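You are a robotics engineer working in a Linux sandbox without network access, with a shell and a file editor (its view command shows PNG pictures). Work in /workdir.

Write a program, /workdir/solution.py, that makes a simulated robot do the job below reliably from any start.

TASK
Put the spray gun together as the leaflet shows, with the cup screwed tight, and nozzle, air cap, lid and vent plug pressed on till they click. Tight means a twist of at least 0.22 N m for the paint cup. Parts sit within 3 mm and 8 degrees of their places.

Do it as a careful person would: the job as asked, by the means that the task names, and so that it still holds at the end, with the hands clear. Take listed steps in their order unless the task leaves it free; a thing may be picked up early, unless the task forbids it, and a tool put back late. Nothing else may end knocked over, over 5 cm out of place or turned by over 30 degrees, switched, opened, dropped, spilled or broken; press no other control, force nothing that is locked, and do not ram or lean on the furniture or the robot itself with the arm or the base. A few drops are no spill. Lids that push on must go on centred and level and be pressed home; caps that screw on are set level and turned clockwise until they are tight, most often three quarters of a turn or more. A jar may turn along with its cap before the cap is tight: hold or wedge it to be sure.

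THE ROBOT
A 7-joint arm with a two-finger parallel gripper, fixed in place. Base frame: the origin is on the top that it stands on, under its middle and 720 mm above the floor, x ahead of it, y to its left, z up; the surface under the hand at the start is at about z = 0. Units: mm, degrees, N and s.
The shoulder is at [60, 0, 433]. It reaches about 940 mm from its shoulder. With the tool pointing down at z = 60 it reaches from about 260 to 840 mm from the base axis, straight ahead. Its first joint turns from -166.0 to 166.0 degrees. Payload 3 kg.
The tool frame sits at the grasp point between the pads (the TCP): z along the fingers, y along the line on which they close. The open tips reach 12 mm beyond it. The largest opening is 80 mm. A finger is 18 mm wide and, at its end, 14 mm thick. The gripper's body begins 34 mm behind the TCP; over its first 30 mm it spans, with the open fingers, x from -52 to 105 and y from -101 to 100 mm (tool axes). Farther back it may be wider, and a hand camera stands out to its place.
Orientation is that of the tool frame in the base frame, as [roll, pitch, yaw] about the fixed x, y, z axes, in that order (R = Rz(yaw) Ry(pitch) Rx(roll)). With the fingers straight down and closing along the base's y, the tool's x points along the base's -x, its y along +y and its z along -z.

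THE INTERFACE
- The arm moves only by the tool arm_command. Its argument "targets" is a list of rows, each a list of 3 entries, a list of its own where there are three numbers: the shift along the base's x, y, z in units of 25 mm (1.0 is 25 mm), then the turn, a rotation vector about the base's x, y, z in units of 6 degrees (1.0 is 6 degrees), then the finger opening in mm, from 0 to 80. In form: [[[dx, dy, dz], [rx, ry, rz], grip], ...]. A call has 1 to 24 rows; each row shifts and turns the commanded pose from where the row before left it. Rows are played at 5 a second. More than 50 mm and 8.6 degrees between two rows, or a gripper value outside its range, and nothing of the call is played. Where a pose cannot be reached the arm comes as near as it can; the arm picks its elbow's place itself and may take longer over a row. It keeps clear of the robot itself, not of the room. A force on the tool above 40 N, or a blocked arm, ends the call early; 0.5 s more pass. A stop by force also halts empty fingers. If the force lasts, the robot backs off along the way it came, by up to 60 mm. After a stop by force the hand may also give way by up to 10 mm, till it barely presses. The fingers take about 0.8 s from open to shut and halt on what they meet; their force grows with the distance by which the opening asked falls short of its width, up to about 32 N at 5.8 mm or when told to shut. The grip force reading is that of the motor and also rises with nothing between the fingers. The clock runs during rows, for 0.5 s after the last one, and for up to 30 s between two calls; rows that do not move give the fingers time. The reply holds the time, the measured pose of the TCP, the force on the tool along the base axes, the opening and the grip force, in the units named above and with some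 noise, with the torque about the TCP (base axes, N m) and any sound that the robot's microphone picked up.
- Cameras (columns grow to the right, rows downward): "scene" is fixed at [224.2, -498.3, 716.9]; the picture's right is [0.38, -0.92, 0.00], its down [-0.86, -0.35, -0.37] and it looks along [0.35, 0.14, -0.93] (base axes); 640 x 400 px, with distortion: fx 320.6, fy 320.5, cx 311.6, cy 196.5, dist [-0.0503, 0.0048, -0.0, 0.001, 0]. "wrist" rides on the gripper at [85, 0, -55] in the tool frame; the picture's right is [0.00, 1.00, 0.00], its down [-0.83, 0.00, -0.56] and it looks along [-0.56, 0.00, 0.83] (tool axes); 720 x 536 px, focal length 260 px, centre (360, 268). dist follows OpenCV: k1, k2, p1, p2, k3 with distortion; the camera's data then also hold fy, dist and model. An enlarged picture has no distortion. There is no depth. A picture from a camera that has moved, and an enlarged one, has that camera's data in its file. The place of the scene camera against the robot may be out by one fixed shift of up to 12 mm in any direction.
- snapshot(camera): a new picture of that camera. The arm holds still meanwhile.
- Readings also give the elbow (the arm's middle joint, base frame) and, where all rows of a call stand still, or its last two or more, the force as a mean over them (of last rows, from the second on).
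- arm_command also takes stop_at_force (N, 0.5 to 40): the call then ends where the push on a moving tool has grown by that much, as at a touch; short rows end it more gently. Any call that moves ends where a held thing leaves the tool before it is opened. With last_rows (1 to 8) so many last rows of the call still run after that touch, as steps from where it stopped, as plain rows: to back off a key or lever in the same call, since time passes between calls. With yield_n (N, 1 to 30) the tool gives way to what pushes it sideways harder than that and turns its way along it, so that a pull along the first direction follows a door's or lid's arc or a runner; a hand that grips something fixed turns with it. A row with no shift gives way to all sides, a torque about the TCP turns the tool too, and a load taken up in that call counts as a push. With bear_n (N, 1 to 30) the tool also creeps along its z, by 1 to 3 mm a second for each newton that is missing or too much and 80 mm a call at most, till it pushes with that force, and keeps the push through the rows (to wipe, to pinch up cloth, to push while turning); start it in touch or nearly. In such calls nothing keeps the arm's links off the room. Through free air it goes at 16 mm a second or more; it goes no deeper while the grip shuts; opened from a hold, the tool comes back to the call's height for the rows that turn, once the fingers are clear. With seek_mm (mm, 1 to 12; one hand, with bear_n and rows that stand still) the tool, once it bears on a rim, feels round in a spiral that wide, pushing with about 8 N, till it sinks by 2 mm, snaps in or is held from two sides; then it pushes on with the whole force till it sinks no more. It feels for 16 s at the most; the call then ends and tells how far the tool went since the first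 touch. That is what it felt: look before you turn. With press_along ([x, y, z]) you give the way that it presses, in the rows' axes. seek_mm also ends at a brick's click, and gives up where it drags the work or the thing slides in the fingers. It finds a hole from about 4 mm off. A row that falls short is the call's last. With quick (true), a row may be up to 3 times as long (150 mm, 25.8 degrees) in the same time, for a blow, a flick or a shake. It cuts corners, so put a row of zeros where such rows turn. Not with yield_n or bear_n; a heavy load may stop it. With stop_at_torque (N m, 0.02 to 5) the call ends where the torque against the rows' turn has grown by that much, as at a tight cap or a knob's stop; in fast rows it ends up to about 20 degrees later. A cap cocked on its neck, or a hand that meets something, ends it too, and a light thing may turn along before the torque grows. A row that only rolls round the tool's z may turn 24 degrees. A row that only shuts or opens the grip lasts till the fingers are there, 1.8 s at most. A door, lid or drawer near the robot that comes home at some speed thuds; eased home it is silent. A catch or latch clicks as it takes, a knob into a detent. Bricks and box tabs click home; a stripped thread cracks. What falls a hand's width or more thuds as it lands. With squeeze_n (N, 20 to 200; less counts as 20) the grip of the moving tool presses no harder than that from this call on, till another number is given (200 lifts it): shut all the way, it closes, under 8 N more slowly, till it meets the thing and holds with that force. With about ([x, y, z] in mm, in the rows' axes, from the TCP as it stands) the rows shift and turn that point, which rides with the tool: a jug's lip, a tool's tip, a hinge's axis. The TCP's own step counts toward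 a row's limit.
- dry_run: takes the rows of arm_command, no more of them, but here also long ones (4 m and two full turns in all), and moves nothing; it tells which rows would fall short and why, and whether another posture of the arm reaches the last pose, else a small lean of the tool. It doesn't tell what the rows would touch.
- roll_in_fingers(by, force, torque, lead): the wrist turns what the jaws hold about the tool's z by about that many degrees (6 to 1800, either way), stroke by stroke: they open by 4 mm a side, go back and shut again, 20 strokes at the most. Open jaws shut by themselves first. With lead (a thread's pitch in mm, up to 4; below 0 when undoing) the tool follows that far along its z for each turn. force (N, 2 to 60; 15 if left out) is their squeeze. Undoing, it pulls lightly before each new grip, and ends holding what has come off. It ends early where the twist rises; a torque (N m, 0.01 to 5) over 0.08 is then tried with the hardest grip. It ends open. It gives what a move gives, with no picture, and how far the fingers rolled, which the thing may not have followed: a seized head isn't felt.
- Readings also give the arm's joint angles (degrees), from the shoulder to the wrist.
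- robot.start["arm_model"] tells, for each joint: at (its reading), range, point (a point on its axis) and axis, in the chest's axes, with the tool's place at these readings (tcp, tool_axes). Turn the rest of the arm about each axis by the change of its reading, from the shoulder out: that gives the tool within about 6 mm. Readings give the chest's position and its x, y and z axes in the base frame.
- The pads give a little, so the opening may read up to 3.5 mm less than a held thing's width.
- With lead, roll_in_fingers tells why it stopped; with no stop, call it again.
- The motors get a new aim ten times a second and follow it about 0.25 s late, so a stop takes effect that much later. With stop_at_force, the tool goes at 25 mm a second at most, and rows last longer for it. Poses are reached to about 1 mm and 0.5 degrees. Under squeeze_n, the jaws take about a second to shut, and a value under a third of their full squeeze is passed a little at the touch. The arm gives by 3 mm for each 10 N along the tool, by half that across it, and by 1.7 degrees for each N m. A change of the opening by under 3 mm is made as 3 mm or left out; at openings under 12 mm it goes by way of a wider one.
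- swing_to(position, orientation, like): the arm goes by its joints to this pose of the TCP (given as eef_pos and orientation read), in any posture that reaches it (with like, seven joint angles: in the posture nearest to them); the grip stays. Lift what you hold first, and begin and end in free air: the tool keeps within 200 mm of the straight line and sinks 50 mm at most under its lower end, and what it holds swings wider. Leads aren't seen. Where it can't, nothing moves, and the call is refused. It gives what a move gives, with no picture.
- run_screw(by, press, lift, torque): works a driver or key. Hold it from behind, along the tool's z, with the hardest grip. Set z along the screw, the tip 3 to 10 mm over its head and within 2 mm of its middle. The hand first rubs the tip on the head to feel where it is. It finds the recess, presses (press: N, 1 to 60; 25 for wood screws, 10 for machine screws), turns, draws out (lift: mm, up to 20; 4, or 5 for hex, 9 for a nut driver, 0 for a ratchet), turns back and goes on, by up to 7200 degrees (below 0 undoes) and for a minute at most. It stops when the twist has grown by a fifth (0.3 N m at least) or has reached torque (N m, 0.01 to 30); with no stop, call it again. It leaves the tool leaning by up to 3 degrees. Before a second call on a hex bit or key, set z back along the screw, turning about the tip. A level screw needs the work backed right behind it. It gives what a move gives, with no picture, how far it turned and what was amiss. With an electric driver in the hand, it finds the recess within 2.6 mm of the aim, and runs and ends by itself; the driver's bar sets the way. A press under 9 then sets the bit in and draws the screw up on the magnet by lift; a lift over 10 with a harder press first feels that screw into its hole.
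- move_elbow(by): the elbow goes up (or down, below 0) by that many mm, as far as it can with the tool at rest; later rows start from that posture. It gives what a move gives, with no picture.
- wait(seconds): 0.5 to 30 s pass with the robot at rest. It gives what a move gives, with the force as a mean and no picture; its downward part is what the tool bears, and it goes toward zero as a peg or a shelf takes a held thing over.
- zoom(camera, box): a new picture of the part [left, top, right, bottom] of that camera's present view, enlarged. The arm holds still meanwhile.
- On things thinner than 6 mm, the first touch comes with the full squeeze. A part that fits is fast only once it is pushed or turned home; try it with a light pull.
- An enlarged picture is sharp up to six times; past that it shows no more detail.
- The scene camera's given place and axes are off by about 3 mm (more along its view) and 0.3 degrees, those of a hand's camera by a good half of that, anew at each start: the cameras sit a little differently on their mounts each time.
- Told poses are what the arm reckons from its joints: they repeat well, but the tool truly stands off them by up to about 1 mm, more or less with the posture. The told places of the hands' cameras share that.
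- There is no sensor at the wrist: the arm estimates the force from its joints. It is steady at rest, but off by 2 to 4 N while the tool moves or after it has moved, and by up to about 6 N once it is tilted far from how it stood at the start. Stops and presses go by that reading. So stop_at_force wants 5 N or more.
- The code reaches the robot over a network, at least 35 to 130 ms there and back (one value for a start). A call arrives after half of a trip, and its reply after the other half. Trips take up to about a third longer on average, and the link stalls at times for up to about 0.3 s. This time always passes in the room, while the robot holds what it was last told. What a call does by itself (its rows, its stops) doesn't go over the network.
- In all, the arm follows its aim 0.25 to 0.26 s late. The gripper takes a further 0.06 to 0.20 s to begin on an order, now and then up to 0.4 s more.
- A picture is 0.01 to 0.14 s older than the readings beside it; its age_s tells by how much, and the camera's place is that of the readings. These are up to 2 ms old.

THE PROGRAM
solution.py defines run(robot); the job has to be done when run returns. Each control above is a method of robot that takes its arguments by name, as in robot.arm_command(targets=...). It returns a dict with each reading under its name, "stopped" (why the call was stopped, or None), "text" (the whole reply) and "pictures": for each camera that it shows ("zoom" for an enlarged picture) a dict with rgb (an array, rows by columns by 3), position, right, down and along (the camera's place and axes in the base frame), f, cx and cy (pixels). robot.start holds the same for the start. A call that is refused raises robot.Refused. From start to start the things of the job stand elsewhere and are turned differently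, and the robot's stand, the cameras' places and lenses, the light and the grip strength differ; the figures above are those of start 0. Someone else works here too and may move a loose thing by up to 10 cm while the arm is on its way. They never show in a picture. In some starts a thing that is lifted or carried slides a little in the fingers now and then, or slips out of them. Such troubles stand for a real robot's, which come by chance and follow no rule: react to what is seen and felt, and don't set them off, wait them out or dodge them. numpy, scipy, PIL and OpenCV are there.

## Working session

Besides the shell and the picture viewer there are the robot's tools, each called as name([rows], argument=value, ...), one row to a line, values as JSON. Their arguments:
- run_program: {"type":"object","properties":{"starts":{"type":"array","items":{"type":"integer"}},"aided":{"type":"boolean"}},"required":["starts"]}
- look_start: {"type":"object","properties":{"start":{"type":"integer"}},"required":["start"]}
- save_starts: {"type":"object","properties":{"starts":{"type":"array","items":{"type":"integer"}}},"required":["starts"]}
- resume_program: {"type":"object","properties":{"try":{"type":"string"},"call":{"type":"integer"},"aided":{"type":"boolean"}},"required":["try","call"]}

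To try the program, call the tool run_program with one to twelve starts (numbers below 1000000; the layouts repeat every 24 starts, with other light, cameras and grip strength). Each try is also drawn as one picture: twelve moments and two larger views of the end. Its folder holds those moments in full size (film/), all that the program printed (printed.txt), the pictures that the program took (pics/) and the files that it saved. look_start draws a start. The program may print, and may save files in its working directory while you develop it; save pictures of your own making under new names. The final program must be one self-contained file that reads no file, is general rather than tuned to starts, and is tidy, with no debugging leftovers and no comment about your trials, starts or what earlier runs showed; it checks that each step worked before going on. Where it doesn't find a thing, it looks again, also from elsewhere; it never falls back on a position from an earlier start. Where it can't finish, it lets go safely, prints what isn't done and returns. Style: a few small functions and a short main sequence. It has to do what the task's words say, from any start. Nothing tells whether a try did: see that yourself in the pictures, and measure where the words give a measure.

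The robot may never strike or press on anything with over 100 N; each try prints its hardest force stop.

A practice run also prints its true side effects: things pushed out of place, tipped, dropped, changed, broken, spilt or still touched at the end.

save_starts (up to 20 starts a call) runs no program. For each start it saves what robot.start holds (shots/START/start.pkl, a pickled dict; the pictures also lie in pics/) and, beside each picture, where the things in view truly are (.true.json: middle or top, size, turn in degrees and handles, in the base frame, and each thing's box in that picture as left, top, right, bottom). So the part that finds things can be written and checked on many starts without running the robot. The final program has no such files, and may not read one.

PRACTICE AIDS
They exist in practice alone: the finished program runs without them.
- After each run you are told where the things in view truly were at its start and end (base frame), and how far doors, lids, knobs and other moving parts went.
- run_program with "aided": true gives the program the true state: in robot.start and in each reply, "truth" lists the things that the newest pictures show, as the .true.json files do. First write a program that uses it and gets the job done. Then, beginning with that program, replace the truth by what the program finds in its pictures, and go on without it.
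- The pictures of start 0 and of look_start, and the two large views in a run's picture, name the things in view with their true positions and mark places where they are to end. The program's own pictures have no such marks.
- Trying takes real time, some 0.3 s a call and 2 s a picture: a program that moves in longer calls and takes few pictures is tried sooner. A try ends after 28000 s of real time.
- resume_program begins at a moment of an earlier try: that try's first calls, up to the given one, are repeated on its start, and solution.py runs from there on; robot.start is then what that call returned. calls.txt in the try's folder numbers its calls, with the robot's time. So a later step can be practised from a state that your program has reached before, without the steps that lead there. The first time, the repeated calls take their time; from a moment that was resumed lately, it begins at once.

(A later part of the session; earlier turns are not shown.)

```bash
cd /workdir && grep -E "swing|REFUSED|choose_t|put_on" runs/023_start1/log.txt | cut -c1-330 | tail -32 | grep -v ">>>"
```

```text
  45    54      swing [-20.  27.  16. 138.  15.  59. -65.] got [-0. -0.  0.  0.  0. -0. -0.]
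  66    78      swing [-26.  -1.  -0. 159.   2.  53. -50.] got [-2. -0.  2.  0. -0.  0. -0.]
  67    81      swing [-20.   8.  22. 165. -23.   8. -21.] got [ 1. -0. -1.  0. -1.  0.  1.]
  81   102   choose_taking air cap direct c1.9 lean -90 tilt 10 open 12 held [-12.5   0.    3.2] at [290. -18.  35.] 3.7s
  82   102      swing [ -14.   30.  -28.  158. -109.  -15.   23.] got [ 1.  0. -1.  1.  2. -0. -2.]
  98   125  put_on air cap
  98   125   REFUSED [ -10.1   30.2  -32.2  160.6 -101.6  -16.3   15.6] [248.3 -85.6  93.6] {'position': array([380.51,  28.29, 128.71]), 'like': array([-18.71,  13.99,  21.01, 162.64,  10.54,  12.04, -53.  ]), 'orientation': array([ 169.6 ,   -0.71, -135.34])}
 101   126  put_on air cap
 101   126   REFUSED [ -10.1   30.2  -32.2  160.6 -101.6  -16.3   15.6] [248.3 -85.6  93.6] {'position': array([380.59,  28.32, 128.66]), 'like': array([-14.1 ,  13.69,  17.7 , 162.29,  15.99,  12.7 , -57.  ]), 'orientation': array([ 169.29,   -0.67, -135.39])}
 104   127  put_on air cap
 104   127   REFUSED [ -10.1   30.2  -32.2  160.6 -101.6  -16.3   15.6] [248.3 -85.6  93.6] {'position': array([380.64,  28.36, 128.6 ]), 'like': array([-14.92,  13.77,  18.31, 162.19,  15.8 ,  12.94, -57.  ]), 'orientation': array([ 169.03,   -0.64, -135.4 ])}
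 107   128  put_on air cap
 107   128   REFUSED [ -10.1   30.2  -32.2  160.6 -101.6  -16.3   15.6] [248.3 -85.6  93.6] {'position': array([380.68,  28.41, 128.58]), 'like': array([-14.48,  13.75,  17.97, 162.17,  15.94,  12.97, -57.  ]), 'orientation': array([ 169.07,   -0.7 , -135.44])}
 110   130  put_on air cap
 110   130   REFUSED [ -10.1   30.2  -32.2  160.6 -101.6  -16.3   15.6] [248.3 -85.6  93.6] {'position': array([380.71,  28.45, 128.53]), 'like': array([-14.91,  13.8 ,  18.31, 162.18,  15.74,  12.93, -57.  ]), 'orientation': array([ 169.04,   -0.64, -135.33])}
 113   131  put_on air cap
 113   131   REFUSED [ -10.1   30.2  -32.2  160.6 -101.6  -16.3   15.6] [248.3 -85.6  93.6] {'position': array([380.75,  28.47, 128.5 ]), 'like': array([-15.59,  13.86,  18.82, 162.08,  15.58,  13.18, -57.  ]), 'orientation': array([ 168.79,   -0.62, -135.35])}
 116   132  put_on air cap
 116   132   REFUSED [ -10.1   30.2  -32.2  160.6 -101.6  -16.3   15.6] [248.3 -85.6  93.6] {'position': array([380.77,  28.5 , 128.47]), 'like': array([-15.83,  13.89,  19.01, 162.08,  15.44,  13.16, -57.  ]), 'orientation': array([ 168.77,   -0.59, -135.27])}
 118   132      swing [ 35.  18. -33. 137. -84. -11.  39.] got [ 3.  0. -3.  1.  3. -1. -3.]
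 118   135   REFUSED [ 38.2  18.2 -35.8 137.7 -81.1 -11.8  36.4] [566.2 127.1 238.8] {'position': array([436.99, 474.44,  56.67]), 'like': array([ 38.5 ,  48.32,  11.38, 113.92,  -1.29,  10.64,  47.  ]), 'orientation': array([168.77,  -0.59, 179.86])}
 119   135   REFUSED [ 38.2  18.2 -35.8 137.7 -81.1 -11.8  36.4] [566.2 127.1 238.8] {'position': array([436.56, 477.25,  56.67]), 'like': array([ 35.06,  49.39,  14.69, 110.32,  -0.3 ,  18.92,  15.  ]), 'orientation': array([ 168.77,   -0.59, -150.14])}
 120   135   REFUSED [ 38.2  18.2 -35.8 137.7 -81.1 -11.8  36.4] [566.2 127.1 238.8] {'position': array([435.97, 471.79,  56.67]), 'like': array([ 46.14,  47.37,   4.26, 116.04,  -4.12,   5.77,  83.  ]), 'orientation': array([168.77,  -0.59, 149.86])}
 121   135   REFUSED [ 38.2  18.2 -35.8 137.7 -81.1 -11.8  36.4] [566.2 127.1 238.8] {'position': array([434.78, 479.46,  56.67]), 'like': array([ 35.02,  50.43,  15.1 , 105.99,  -1.87,  28.06, -13.  ]), 'orientation': array([ 168.77,   -0.59, -120.14])}
```

```bash
cd /workdir; wc -l src/*.py; cat dev/build.sh; ls runs | tail -10
```

```text
   93 src/10_geometry.py
  119 src/20_kinematics.py
  161 src/30_room.py
   64 src/35_picture.py
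  143 src/36_shapes.py
   29 src/37_models.py
   45 src/38_bench.py
  111 src/39_parts.py
  154 src/40_arm.py
  143 src/45_finding.py
  144 src/50_planning.py
  218 src/60_looking.py
  145 src/65_handling.py
  149 src/70_assembling.py
   33 src/80_main.py
 1751 total
#!/bin/bash
cd /workdir; cat src/*.py "$@" > solution.py
018_start2
019_start2
019_start3
020_start3
021_start3
022_start1
022_start3
022_start5
022_start8
023_start1
```

```bash
cd /workdir; cat src/10_geometry.py src/20_kinematics.py src/30_room.py
```

```text
"""Put the spray gun together: nozzle, air cap, strainer, seal, cup, sieve, lid, vent plug.

Units are mm, N and degrees (joint angles in radians). A pose is a 4 x 4 matrix.
"""
from collections import namedtuple
from copy import copy
from functools import cached_property

import cv2
import numpy as np
from scipy.linalg import block_diag
from scipy.spatial import ConvexHull
from scipy.spatial.transform import Rotation

X, Y, Z = np.eye(3)
BASE = np.eye(4)


class Trouble(Exception):
    """A step did not go as planned."""


# ---------------------------------------------------------------- geometry

def norm(v):
    return np.linalg.norm(v, axis=-1)


def unit(v):
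    v = np.asarray(v, float)
    return v / np.maximum(norm(v), 1e-9)[..., None]


def heading(degrees):
    return np.array([np.cos(np.radians(degrees)), np.sin(np.radians(degrees)), 0.0])


def angle_between(a, b):
    return np.degrees(np.arccos(np.clip((unit(a) * unit(b)).sum(-1), -1, 1)))


def shift(offset):
    pose = np.eye(4)
    pose[:3, 3] = offset
    return pose


def spin(axis, degrees):
    pose = np.eye(4)
    pose[:3, :3] = Rotation.from_rotvec(np.multiply(axis, degrees), degrees=True).as_matrix()
    return pose


def frame(origin, z, x=None):
    """The pose at origin with this z axis, and its x axis as near to x as can be."""
    z = unit(z)
    if x is None or norm(np.cross(z, x)) < 1e-6:
        x = X if abs(z[0]) < 0.9 else Y
    y = unit(np.cross(z, x))
    pose = shift(origin)
    pose[:3, :3] = np.column_stack([np.cross(y, z), y, z])
    return pose


def inverse(pose):
    return np.linalg.inv(pose)


def carry(pose, points):
    """Points given in the pose's frame, in the outer frame."""
    return np.asarray(points, float) @ pose[:3, :3].T + pose[:3, 3]


def local(pose, points):
    """Points of the outer frame, in the pose's frame."""
    return (np.asarray(points, float) - pose[:3, 3]) @ pose[:3, :3]


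def difference(start, end):
    """The shift and the rotation vector (degrees) that lead from one pose to the other."""
    turn = Rotation.from_matrix(end[:3, :3] @ start[:3, :3].T).as_rotvec(degrees=True)
    return end[:3, 3] - start[:3, 3], turn


def moved(pose, move, turn):
    """The pose, shifted and turned about its own origin by a rotation vector (degrees)."""
    return shift(pose[:3, 3] + move) @ spin(turn, 1) @ shift(-pose[:3, 3]) @ pose


def grid(*values):
    return np.stack(np.meshgrid(*values, indexing="ij"), -1).reshape(-1, len(values)).astype(float)


# ---------------------------------------------------------------- the arm's kinematics and shape

SHOULDER = np.array([60.0, 0.0, 433.0])
UPPER_ARM = np.array([82.5, 0.0, 316.0])
FOREARM = np.array([-82.5, 0.0, 384.0])
WRIST_TO_TCP = np.array([-88.0, 0.0, 207.0])
JOINT_AXES = (2, 1, 2, 1, 2, 1, 2)
JOINT_RANGE = np.radians([[-164, 164], [-99, 99], [-164, 164], [6, 174], [-164, 164], [-33, 179], [-209, 119]])

# Balls (x, y, z, radius) that fill each link, in that link's frame.
LINK_BALLS = [np.array(balls, float) for balls in (
    [(0, 0, -190, 60), (0, 0, -130, 58), (0, -30, -60, 58), (0, -70, 0, 58), (0, 0, 0, 58)],
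    [(0, 70, 0, 58), (0, 35, 60, 58), (0, 0, 120, 58), (0, 0, 180, 58)],
    [(0, 0, 235, 58), (45, 30, 280, 55), (82, 55, 316, 55)],
    [(0, 0, 0, 55), (0, -55, 0, 55), (-40, -30, 40, 55), (-82, 0, 75, 58), (-82, 0, 120, 58)],
    [(0, 0, -230, 58), (0, 35, -190, 50), (0, 70, -150, 40), (0, 85, -110, 36), (0, 90, -70, 36),
     (0, 85, -30, 42), (0, 80, 0, 50), (0, 35, 0, 52)],
    [(0, 0, 0, 54), (-45, 0, 0, 52), (-52, 0, -38, 48), (-90, 0, -45, 52), (-88, 0, -10, 50), (-88, 0, 25, 50)])]
HAND_BALLS = np.vstack([
    grid([-16, 0, 16], np.linspace(-96, 96, 15), [-39], [8]),
    grid([0], np.linspace(-80, 80, 7), [-58, -84], [27]),
    grid([-47], [-14, 0, 14], [-50], [8]), grid([-40], [-8, 8], [-58, -72], [17]),
    [(91, 0, -62, 25), (65, 0, -78, 11), (45, 0, -86, 11), (0, 0, -135, 54), (0, -55, -127, 30),
     (0, -78, -122, 24), (0, 70, -118, 16), (0, 92, -105, 16)]])
FINGER_BALLS = np.vstack([
    grid([-9, -3, 3, 9], [0, 7, 14], [12], [0]), grid([-9, 9], [0, 14], [6, 0, -7], [0]),
    grid([-3, 3], [7], [5, -3], [6]), grid([-4, 4], [15], [-14], [7]), grid([-4, 4], [20], [-26], [8])])
LINK_MARGIN = 8.0


def twist(frames, axis, angle):
    """Rotation matrices, turned about one of their own axes."""
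    i, j = (axis + 1) % 3, (axis + 2) % 3
    cos, sin = np.cos(angle)[:, None], np.sin(angle)[:, None]
    out = frames.copy()
    out[..., i] = cos * frames[..., i] + sin * frames[..., j]
    out[..., j] = cos * frames[..., j] - sin * frames[..., i]
    return out


def link_frames(postures):
    """Axes and origins of the seven links for an array of postures; the last is the tool."""
    axes, frames = [], np.tile(np.eye(3), (len(postures), 1, 1))
    for axis, angle in zip(JOINT_AXES, postures.T):
        frames = twist(frames, axis, angle)
        axes.append(frames)
    shoulder = np.tile(SHOULDER, (len(postures), 1))
    elbow = shoulder + axes[2] @ UPPER_ARM
    wrist = elbow + axes[3] @ FOREARM
    return axes, [shoulder, shoulder, shoulder, elbow, wrist, wrist, wrist + axes[5] @ WRIST_TO_TCP]


def postures_for(pose):
    """The postures that reach a tool pose, sampled over the last joint."""
    q7 = np.radians(np.arange(-205.0, 118.0, 4.0))
    sixth = twist(np.tile(pose[:3, :3], (len(q7), 1, 1)), 2, -q7)
    reach = pose[:3, 3] - sixth @ WRIST_TO_TCP - SHOULDER
    a, b = norm(UPPER_ARM), norm(FOREARM)
    seen = np.einsum("nij,ni->nj", sixth, reach)
    with np.errstate(invalid="ignore"):
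        q4 = np.radians(angle_between(UPPER_ARM, FOREARM)) + np.arccos((norm(reach) ** 2 - a * a - b * b) / (2 * a * b))
        across = UPPER_ARM[0] * np.cos(q4) - UPPER_ARM[2] * np.sin(q4) + FOREARM[0]
        along = UPPER_ARM[0] * np.sin(q4) + UPPER_ARM[2] * np.cos(q4) + FOREARM[2]
        roll = np.arcsin(-seen[:, 1] / across)
    found = []
    for q5 in (roll, np.pi - roll):
        q6 = np.arctan2(across * np.cos(q5), along) - np.arctan2(seen[:, 0], seen[:, 2])
        third = twist(twist(twist(sixth, 1, -q6), 2, -q5), 1, -q4)
        for side in (1, -1):
            q1 = np.arctan2(side * third[:, 1, 2], side * third[:, 0, 2])
            q2 = side * np.arccos(np.clip(third[:, 2, 2], -1, 1))
            q3 = np.arctan2(side * third[:, 2, 1], -side * third[:, 2, 0])
            found.append(np.column_stack([q1, q2, q3, q4, q5, q6, q7]))
    found = np.vstack(found)
    middle = JOINT_RANGE.mean(1)
    found = (found[np.isfinite(found).all(1)] - middle + np.pi) % (2 * np.pi) - np.pi + middle
    return found[joint_room(found) > 0]


def joint_room(postures):
    """How far the nearest joint limit is, in degrees."""
    return np.degrees(np.minimum(postures - JOINT_RANGE[:, 0], JOINT_RANGE[:, 1] - postures).min(-1))


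def follow(postures, pose):
    """Move the postures as little as possible to a tool pose nearby; tells which of them got there."""
    for _ in range(6):
        axes, origins = link_frames(postures)
        hinges = [frames[:, :, axis] for frames, axis in zip(axes, JOINT_AXES)]
        jacobian = np.stack([np.hstack([np.cross(hinge, origins[6] - origin), 200 * hinge])
                             for hinge, origin in zip(hinges, origins)], -1)
        turn = Rotation.from_matrix(pose[:3, :3] @ axes[6].transpose(0, 2, 1)).as_rotvec()
        error = np.hstack([pose[:3, 3] - origins[6], 200 * turn])
        normal = jacobian @ jacobian.transpose(0, 2, 1) + 30 * np.eye(6)
        step = (jacobian.transpose(0, 2, 1) @ np.linalg.solve(normal, error[..., None]))[..., 0]
        postures = postures + step / np.maximum(1, np.abs(step).max(1, keepdims=True) / 0.3)
    return postures, norm(error) < 1.0


def hand_balls(opening):
    """The hand and both fingers as balls in the tool frame."""
    finger = FINGER_BALLS + [0, opening / 2, 0, 0]
    return np.vstack([HAND_BALLS, finger, finger * [1, -1, 1, 1]])


def link_balls(postures, tool_balls):
    """For each link, the centres (postures, balls, 3) and the radii of its balls."""
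    return [(np.einsum("nij,kj->nki", frames, balls[:, :3]) + origin[:, None], balls[:, 3])
            for frames, origin, balls in zip(*link_frames(postures), LINK_BALLS + [tool_balls])]


def strain(postures):
    """A cost that favours postures with the elbow up, a straight wrist and room at the limits."""
    room = np.degrees(np.minimum(postures - JOINT_RANGE[:, 0], JOINT_RANGE[:, 1] - postures))
    cramped = (np.maximum(0, 1 - room / [25, 15, 25, 12, 25, 20, 25]) ** 2).sum(1)
    stretched = np.maximum(0, 1 - (np.degrees(postures[:, 3]) - 27) / 25) ** 2
    return 3 * cramped + 3 * stretched + 0.25 * postures[:, 2] ** 2 + 0.2 * postures[:, 4] ** 2


# ---------------------------------------------------------------- obstacles and paths

Block = namedtuple("Block", "pose half round")


def box(pose, low, high):
    low, high = np.array(low, float), np.array(high, float)
    return Block(pose @ shift((low + high) / 2), (high - low) / 2, False)


def rod(pose, start, end, radius):
    start, end = np.array(start, float), np.array(end, float)
    return Block(pose @ frame((start + end) / 2, end - start), np.array([radius, radius, norm(end - start) / 2]), True)


def block_distance(block, points):
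    p = np.abs(local(block.pose, points))
    if block.round:
        over = np.column_stack([np.hypot(p[:, 0], p[:, 1]), p[:, 2]]) - block.half[1:]
    else:
        over = p - block.half
    return norm(np.maximum(over, 0)) + np.minimum(over.max(1), 0)


def gap_to(blocks, centres, radii, far=40.0):
    """For each set of balls (sets, balls, 3), its clearance from the blocks, up to far."""
    points, radii = centres.reshape(-1, 3), np.tile(radii, len(centres))
    low, high = (points - radii[:, None] - far).T.copy(), (points + radii[:, None] + far).T.copy()
    gaps = np.full(len(points), far)
    for block in blocks:
        middle, extent = block.pose[:3, 3], np.abs(block.pose[:3, :3]) @ block.half
        near = np.flatnonzero(low[2] < middle[2] + extent[2])
        for k in range(3):
            near = near[(low[k, near] < middle[k] + extent[k]) & (high[k, near] > middle[k] - extent[k])]
        if len(near):
            gaps[near] = np.minimum(gaps[near], block_distance(block, points[near]) - radii[near])
    return gaps.reshape(len(centres), -1).min(1)


def shadowed(eye, points, blocks):
    """Which points lie behind one of the blocks, seen from the eye."""
    hidden = np.zeros(len(points), bool)
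    for block in blocks:
        start, ends = local(block.pose, eye), local(block.pose, points)
        with np.errstate(divide="ignore", invalid="ignore"):
            times = (np.array([-block.half, block.half])[:, None] - start) / (ends - start)
        enter, leave = times.min(0).max(1), times.max(0).min(1)
        hidden |= (enter < leave) & (leave > 0) & (enter < 1)
    return hidden


STAND = [box(BASE, (-198, -130, 72), (149, 219, 101)), rod(BASE, (10, 0, 0), (10, 0, 75), 115),
         rod(BASE, (-160, 172, 100), (-160, 172, 1300), 28), rod(BASE, (-160, 172, 100), (-160, 172, 116), 46),
         rod(BASE, (60, 0, 100), (60, 0, 240), 72), box(BASE, (-98, -92, 100), (70, 92, 200))]
CLUTTER_HEIGHT = 36.0


class Room:
    """Everything that the arm has to keep clear of, as named lists of blocks."""

    def __init__(self, scene_camera):
        self.things = {"stand": STAND, "table": [box(BASE, (-2000, -2000, -200), (2000, 2000, 0))],
                       "scene camera": [box(shift(scene_camera), (-45, -45, -35), (45, 45, 400))]}
        self.random = np.random.default_rng(0)

    def blocks(self, without=()):
        return [block for name, blocks in self.things.items() if name not in without for block in blocks]

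    def tool_gap(self, poses, balls, without=()):
        """The clearance of balls that ride on the tool, for an array of tool poses."""
        if not len(poses):
            return np.zeros(0)
        centres = np.einsum("nij,kj->nki", poses[:, :3, :3], balls[:, :3]) + poses[:, None, :3, 3]
        return gap_to(self.blocks(without), centres, balls[:, 3], far=15.0)

    def arm_gap(self, postures, tool_balls, with_tool=True):
        """The clearance of the arm from the room and from itself, for an array of postures."""
        links = link_balls(postures, tool_balls)

        def joined(*which):
            return np.concatenate([links[k][0] for k in which], 1), np.concatenate([links[k][1] for k in which])

        def apart(one, other):
            return (norm(one[0][:, :, None] - other[0][:, None]) - one[1][:, None] - other[1]).min((1, 2))

        big = tool_balls[:, 3] > 10
        hand = links[6][0][:, big], links[6][1][big]
        gaps = [gap_to(self.blocks(), *joined(2, 3, 4, 5)) - LINK_MARGIN,
                apart(joined(4, 5), joined(0, 1)), apart(hand, joined(0, 1, 2, 3)) - 5,
                apart(hand, (links[4][0][:, :4], links[4][1][:4])) + 10]
        if with_tool:
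            gaps.append(gap_to(self.blocks(), *links[6]))
        return np.min(gaps, 0)

    def route(self, start, goal, tool_balls):
        """Postures between which the arm can swing freely from start to goal, or None."""
        def gap(postures):
            axes, origins = link_frames(postures)
            lowest = (axes[6][:, 2] @ tool_balls[:, :3].T - tool_balls[:, 3]).min(1) + origins[6][:, 2]
            return np.minimum(self.arm_gap(postures, tool_balls), np.maximum(lowest - CLUTTER_HEIGHT, 3))

        at_ends = gap(np.array([start, goal]))

        def free(a, b):
            steps = np.linspace(a, b, int(np.degrees(np.abs(b - a).max()) / 1.5) + 2)
            from_ends = np.degrees(np.abs(steps[:, None] - [start, goal]).max(2))
            needed = np.minimum(18.0, (at_ends - 1.5 + 0.5 * from_ends).min(1))
            return all((gap(steps[k]) >= needed[k]).all() for k in (slice(2, None, 5), slice(None)) if len(steps[k]))

        path = [start, goal] if free(start, goal) else self.grow_trees(start, goal, free)
        if path is None:
            return None
        short = [0]
        while short[-1] < len(path) - 1:
            here = short[-1]
            short.append(next(k for k in range(len(path) - 1, here, -1) if k == here + 1 or free(path[here], path[k])))
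        return [path[k] for k in short]

    def grow_trees(self, start, goal, free):
        """Grow a tree of postures from each end until the two meet."""
        trees = [[[start]], [[goal]]]
        for count in range(1, 700):
            own, other = trees[count % 2], trees[1 - count % 2]
            aim = start + self.random.random() * (goal - start) + self.random.normal(0, 0.35 + count / 500, 7)
            aim = np.clip(aim, JOINT_RANGE[:, 0] + 0.08, JOINT_RANGE[:, 1] - 0.08)
            branch = min(own, key=lambda b: norm(b[-1] - aim))
            new = branch[-1] + unit(aim - branch[-1]) * min(norm(aim - branch[-1]), self.random.uniform(0.2, 0.9))
            if not free(branch[-1], new):
                continue
            own.append(branch + [new])
            for meeting in sorted(other, key=lambda b: norm(b[-1] - new))[:2]:
                if free(new, meeting[-1]):
                    path = own[-1] + meeting[::-1]
                    return path if count % 2 == 0 else path[::-1]
        return None

    def postures_along(self, poses, tool_balls):
        """Postures at the first pose from which straight moves lead through the other poses, and their costs."""
        first = postures = postures_for(poses[0])
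        costs = strain(first)
        for k, pose in enumerate(poses):
            if not len(postures):
                break
            after, there = follow(postures, pose) if k else (postures, True)
            gaps = self.arm_gap(after, tool_balls, with_tool=False)
            good = there & (joint_room(after) > 2.5) & (gaps > 0) & (np.abs(after - postures).max(1) < 0.8)
            costs = np.maximum(costs, strain(after) + np.maximum(0, 1 - gaps / 20))
            first, postures, costs = first[good], after[good], costs[good]
        return first, costs


def gentle_legs(start, goal):
    """Split a swing so that the tool stays near the straight line of each leg."""
    tool = link_frames(np.linspace(start, goal, 13))[1][6]
    straight = np.linspace(tool[0], tool[-1], 13)
    if norm(tool - straight).max() < 110 and tool[:, 2].min() > straight[:, 2].min() - 25:
        return [goal]
    middle = (start + goal) / 2
    return gentle_legs(start, middle) + gentle_legs(middle, goal)
```

```bash
cd /workdir; cat src/39_parts.py src/40_arm.py
```

```text
# ---------------------------------------------------------------- the parts

Grasp = namedtuple("Grasp", "cost held")
PAD_MIDDLE, PAD_HALF = 3.2 * Z, 8.8

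# A part's place in the gun's frame, and distances from there along its axis: where it is clear of all that is on
# the gun, where it meets its socket, how near it stays on by itself, and how near the grip can bring it.
Seat = namedtuple("Seat", "pose clear meets stays proud")

# How the fingers press a part home: the height of the face they bear on, their opening, and whether it clicks.
Press = namedtuple("Press", "face opening clicks")


class Part:
    """A part of the gun. Its frame has the origin at the end that goes on first, and z back along its axis.

    band is the (from, to, radius) stretch where the fingers hold it, and lean the best angle between the fingers
    and the way it goes on.
    """

    def __init__(self, name, outline, band, lean, seat, press=None, horns=()):
        self.name, self.band, self.lean, self.seat, self.press = name, band, lean, seat, press
        self.width = 2 * band[2]
        self.shape = Shape([Lathe(outline)] + [Lathe([(0, 26), (3, 26), (3, 34), (0, 35)], shift(at)) for at in horns])
        self.outline = np.array(outline, float)
        self.length, self.radius = 35.0 if horns else self.outline[:, 1].max(), self.outline[:, 0].max()
        self.rolls = (0, 180) if horns else range(0, 360, 15)
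        self.slices = [(26, 35, 16.5)] * bool(horns)
        for a, b in zip(self.outline, self.outline[1:]):
            steps = np.linspace(a, b, int(abs(b[0] - a[0]) / 4) + 2)
            self.slices += [(p[1], q[1], max(p[0], q[0])) for p, q in zip(steps, steps[1:]) if q[1] > p[1]]

    def middle(self, pose):
        return carry(pose, (0, 0, self.length / 2))

    def corners(self, pose, margin=0.0):
        sides = [-self.radius - margin, self.radius + margin]
        return carry(pose, grid(sides, sides, [-margin, self.length + margin]))

    def blocks(self, pose):
        return [rod(pose, (0, 0, low), (0, 0, high), radius) for low, high, radius in self.slices]

    @cached_property
    def skin(self):
        """Points round its outside."""
        rings = {(h, radius) for low, high, radius in self.slices for h in np.linspace(low, high, int((high - low) / 12) + 2)}
        return np.array([radius * heading(angle) + h * Z for h, radius in rings for angle in range(0, 360, 15)])

    def balls(self, pose):
        return np.column_stack([carry(pose, self.skin[::2]), np.zeros(len(self.skin) // 2)])

    @cached_property
    def rests(self):
        """Its poses at rest on a level surface through the origin, with its middle on the z axis."""
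        rows, columns = np.nonzero(self.shape.lathes[0].section)
        weight = np.array([0, np.average(rows, weights=columns) * Lathe.CELL + self.shape.lathes[0].low])
        corners = np.array([(side * radius, h) for radius, h in self.outline for side in (-1, 1)]
                           + [(side * 16, 35) for side in (-1, 1) if len(self.rolls) == 2])
        hull, poses = ConvexHull(corners), []
        for ends, (*down, offset) in zip(corners[hull.simplices], hull.equations):
            along = (ends - weight) @ unit(ends[1] - ends[0])
            if down[0] > -1e-6 and along[1] - along[0] > 4 and along[0] < 1.5 and along[1] > -1.5:
                axis = np.array([down[0], 0, -down[1]])
                pose = frame(-offset * Z - axis * [1, 0, 0] * self.length / 2, axis, Y)
                if all(angle_between(axis, other[:3, 2]) > 5 for other in poses):
                    poses.append(pose)
        return [pose for pose in poses if pose[2, 2] > -0.5 or self is not SEAL]

    @cached_property
    def grasps(self):
        """For each lean of the fingers, the ways to hold it, the best first. The fingers close along its x."""
        low, high, radius = self.band
        half, found = (high - low) / 2, {}
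        offsets = grid(np.arange(-half - 11, half + 11, max(0.4, half / 8)), np.arange(-9, 9.1, 1.0))
        for lean in np.arange(-135, 136, 7.5):
            aside, _, ahead = spin(Y, lean)[:3, :3].T
            middles = offsets @ [ahead, aside]
            band = middles[:, None] + np.linspace(-half, half, 90)[:, None] * ahead
            touching = np.abs(band).max(2) < PAD_HALF - 0.4
            touch = touching.mean(1) * 2 * half / min(2 * half, 14)
            off_middle = norm((band * touching[..., None]).sum(1)) / np.maximum(touching.sum(1), 1)
            costs = 5 * np.maximum(0, 1 - touch) + (off_middle / 7) ** 2 + (offsets[:, 0] / max(half, 20)) ** 2 / 3
            found[lean] = [Grasp(costs[k], frame(PAD_MIDDLE + middles[k] + (low + half) * ahead, -ahead, Y))
                           for k in np.argsort(costs) if touch[k] > 0.5]
        return found


def upright(height):
    return shift((0, 0, height))


NOZZLE = Part("nozzle", [(0, 0), (4, 0), (5, 1), (5, 7.8), (9.35, 7.8), (9.35, 18.65), (6.9, 18.65), (2.05, 21.2),
                         (1.75, 25.75), (0, 25.75)],
              (8, 18.6, 9.4), -90, Seat(BARREL @ upright(38.2), 8, 8, 5.6, 3), Press(18.65, 14, True))
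CAP = Part("air cap", [(13.6, 22), (13.6, 1), (14.6, 0), (17.2, 0), (17.2, 22.05), (16.9, 26.1), (2.8, 26.1), (2.8, 22)],
           (1, 25, 17.2), -90, Seat(BARREL @ upright(38), 26, 8, 5.5, 0), Press(35, 14, True), [(13, 0, 0), (-13, 0, 0)])
STRAINER = Part("strainer", [(0, 0), (5.7, 0), (5.7, 11.5), (8.5, 11.5), (8.5, 13.3), (5.45, 13.3), (5.45, 37.5), (0, 37.5)],
                (14, 37.5, 5.5), 0, Seat(upright(149.2), 11.5, 11.5, 5, 0))
SEAL = Part("seal", [(9.9, 4.5), (9.9, 0), (14.5, 0), (14.5, 4.5), (9.9, 4.5)],
            (0, 4.5, 14.5), 0, Seat(upright(146.5), 41, 15, 11.5, 1), Press(4.5, 22, False))
CUP = Part("cup", [(10.9, 20), (10.9, 0), (14.6, 0), (14.6, 20.2), (25.1, 32.9), (25.1, 81.9), (22.8, 81.9), (22.8, 34)],
           (34, 81, 25.1), 60, Seat(upright(151), 36, 11, 6.5, 4))
SIEVE = Part("sieve", [(0, 0), (16.5, 0), (21, 18), (24.8, 18), (24.8, 20), (19.45, 20), (14.75, 2.2), (4.5, 2.2),
                       (4.5, 31.8), (0, 31.8)], (21.5, 31.8, 4.5), 0, Seat(upright(215), 18, 10, 5, 0))
LID = Part("lid", [(25.3, 8), (25.3, 0), (28.4, 0), (28.4, 10), (8.5, 31.2), (8.5, 36.1), (4.9, 36.1), (3.9, 35.1), (3.9, 28)],
           (0, 10, 28.4), 0, Seat(upright(225), 23, 11, 5.5, 0), Press(36.1, 3, True))
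PLUG = Part("vent plug", [(0, 0), (2.6, 0), (3.55, 1), (3.55, 8), (7.85, 8), (7.85, 19.8), (0, 19.8)],
            (8, 19.8, 7.9), 45, Seat(upright(253.1), 8, 8, 5.0, 3), Press(19.8, 3, True))
PARTS = [NOZZLE, CAP, STRAINER, SEAL, CUP, SIEVE, LID, PLUG]


# ---------------------------------------------------------------- the arm

MOUNT = frame((85, 0, -55), (-0.5623, 0, 0.8269), Y)
LENS = (259.6, 360.0, 268.0)
PICTURE_SIZE = np.array([720, 536])


def tool_for_view(target, look, up, distance):
    """The tool pose at which the hand camera sees the target in the part of its picture that the hand leaves free."""
    camera = frame(target - unit(look) * distance, look, np.cross(up, look)) @ spin(X, -10)
    return camera @ inverse(MOUNT)


class Arm:
    """Moves the robot and keeps its latest readings, the part that it holds, and that part's pose in the tool frame."""

    def __init__(self, robot, room):
        self.robot, self.room = robot, room
        self.opening, self.heard, self.table_colour = 80.0, "", TABLE_COLOUR
        self.part, self.held = None, None
        self.read(robot.start)
        self.aim = self.pose
        self.told_mount = inverse(self.pose) @ Picture(robot.start["pictures"]["wrist"]).pose
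        self.mount = self.told_mount

    def read(self, reply):
        self.pose = shift(reply["eef_pos"])
        self.pose[:3, :3] = Rotation.from_euler("xyz", reply["orientation"], degrees=True).as_matrix()
        self.posture = np.radians(reply["joint angles"])
        self.width = reply["gripper_width"]
        self.force = np.array(reply["ft_force"], float)
        return reply

    def call(self, control, **arguments):
        try:
            reply = getattr(self.robot, control)(**arguments)
        except self.robot.Refused as refusal:
            raise Trouble(f"{control} was refused: {refusal}") from None
        self.heard += "".join(line for line in reply.get("text", "").splitlines() if line.startswith("heard"))
        return self.read(reply) if "eef_pos" in reply else reply

    def balls(self):
        return np.vstack([hand_balls(self.width), self.part.balls(self.held)]) if self.part else hand_balls(self.width)

    def play(self, rows, **options):
        """Play rows of any number; gives the reason if they were stopped."""
        for first in range(0, len(rows), 24):
            stopped = self.call("arm_command", targets=rows[first:first + 24], **options)["stopped"]
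            if stopped:
                self.aim = self.pose
                return stopped
        return None

    def line(self, pose, step=25.0, turn=7.0, **options):
        """Move the arm's aim straight to a pose, by at most step mm and turn degrees a row."""
        move, rotation = difference(self.aim, pose)
        count = int(max(norm(move) / step, norm(rotation) / turn)) + 1
        self.aim = pose
        return self.play([[(move / count / 25).tolist(), (rotation / count / 6).tolist(), self.opening]] * count, **options)

    def move(self, pose, step=25.0, **options):
        """Move straight to a pose through what should be free air."""
        for allowed in (2.5, 6.0):
            stopped = self.line(pose, step, **options)
            if stopped:
                raise Trouble("a move was stopped: " + stopped)
            if norm(self.pose[:3, 3] - pose[:3, 3]) < allowed:
                return
            self.aim = self.pose
        raise Trouble("a move fell short")

    def settle(self, pose):
        """Bring the tool exactly to a pose close by, in free air."""
        for _ in range(4):
            move, rotation = difference(self.pose, pose)
            if norm(move) < 0.3 and norm(rotation) < 0.4:
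                break
            self.line(moved(self.aim, 0.7 * move, 0.7 * rotation), step=2.0, turn=2.0)

    def rest(self, count=1, **options):
        return self.play([[[0, 0, 0], [0, 0, 0], self.opening]] * count, **options)

    def push(self, direction, force, most=17.9):
        """Go on slowly along a direction till the push has grown by that force; tells whether it did."""
        return bool(self.line(shift(most * unit(direction)) @ self.aim, step=max(0.75, most / 23.9), stop_at_force=force))

    def bear(self, direction, force, rows=3, **options):
        """Creep along a direction till the tool pushes with that force."""
        self.rest(rows, bear_n=force, press_along=unit(direction).tolist(), **options)
        self.aim = self.pose

    def grip(self, opening):
        if opening != self.opening:
            self.opening = float(opening)
            self.rest()

    def travel(self, pose, posture):
        """Swing to a tool pose, in this posture, round all obstacles."""
        path = self.room.route(self.posture, posture, self.balls())
        if path is None:
            raise Trouble("no free path")
        for leg in [leg for a, b in zip(path, path[1:]) for leg in gentle_legs(a, b)]:
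            axes, origins = link_frames(leg[None])
            reply = self.call("swing_to", position=origins[6][0].tolist(), like=np.degrees(leg).tolist(),
                              orientation=Rotation.from_matrix(axes[6][0]).as_euler("xyz", degrees=True).tolist())
            self.aim = self.pose
            if reply["stopped"]:
                raise Trouble("a swing was stopped: " + reply["stopped"])
        if norm(self.pose[:3, 3] - pose[:3, 3]) > 5:
            raise Trouble("a swing fell short")

    def choose(self, options, balls=None, effort=40):
        """Of (cost, poses) options, the index and the first posture of the cheapest that the arm can follow."""
        balls = self.balls() if balls is None else balls
        found = []
        for index in np.argsort([cost for cost, _ in options]):
            cost, poses = options[index]
            if found and (cost > min(found)[0] or len(found) >= effort):
                break
            postures, costs = self.room.postures_along(poses, balls)
            if len(postures):
                costs = cost + costs + 0.1 * norm(postures - self.posture)
                found.append((costs.min(), index, postures[np.argmin(costs)]))
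        return sorted(found)

    def go_to_best(self, options):
        """Travel to the first pose of the best option that works; gives that option's index."""
        problem = Trouble("out of reach")
        for _, index, posture in self.choose(options)[:4]:
            try:
                self.travel(options[index][1][0], posture)
                return index
            except Trouble as trouble:
                problem = trouble
        raise problem

    def picture(self, points=None):
        """A picture of the hand camera at rest, enlarged so that it just holds the points."""
        self.rest()
        if points is None:
            picture = Picture(self.call("snapshot", camera="wrist")["pictures"]["wrist"])
        else:
            seen = local(self.pose @ self.mount, points)
            pixels = np.clip(LENS[0] * seen[:, :2] / np.maximum(seen[:, 2:], 20) + LENS[1:], 0, PICTURE_SIZE)
            size = PICTURE_SIZE * np.clip(((np.ptp(pixels, axis=0) + 12) / PICTURE_SIZE).max(), 1 / 6, 1)
            corner = np.clip((pixels.min(0) + pixels.max(0) - size) / 2, 0, PICTURE_SIZE - size)
            area = np.concatenate([corner, corner + size]).round().astype(int).tolist()
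            picture = Picture(self.call("zoom", camera="wrist", box=area)["pictures"]["zoom"])
        picture.tool = picture.pose @ inverse(self.told_mount)
        picture.pose = picture.tool @ self.mount
        picture.opening, picture.table_colour = self.width, self.table_colour
        return picture
```

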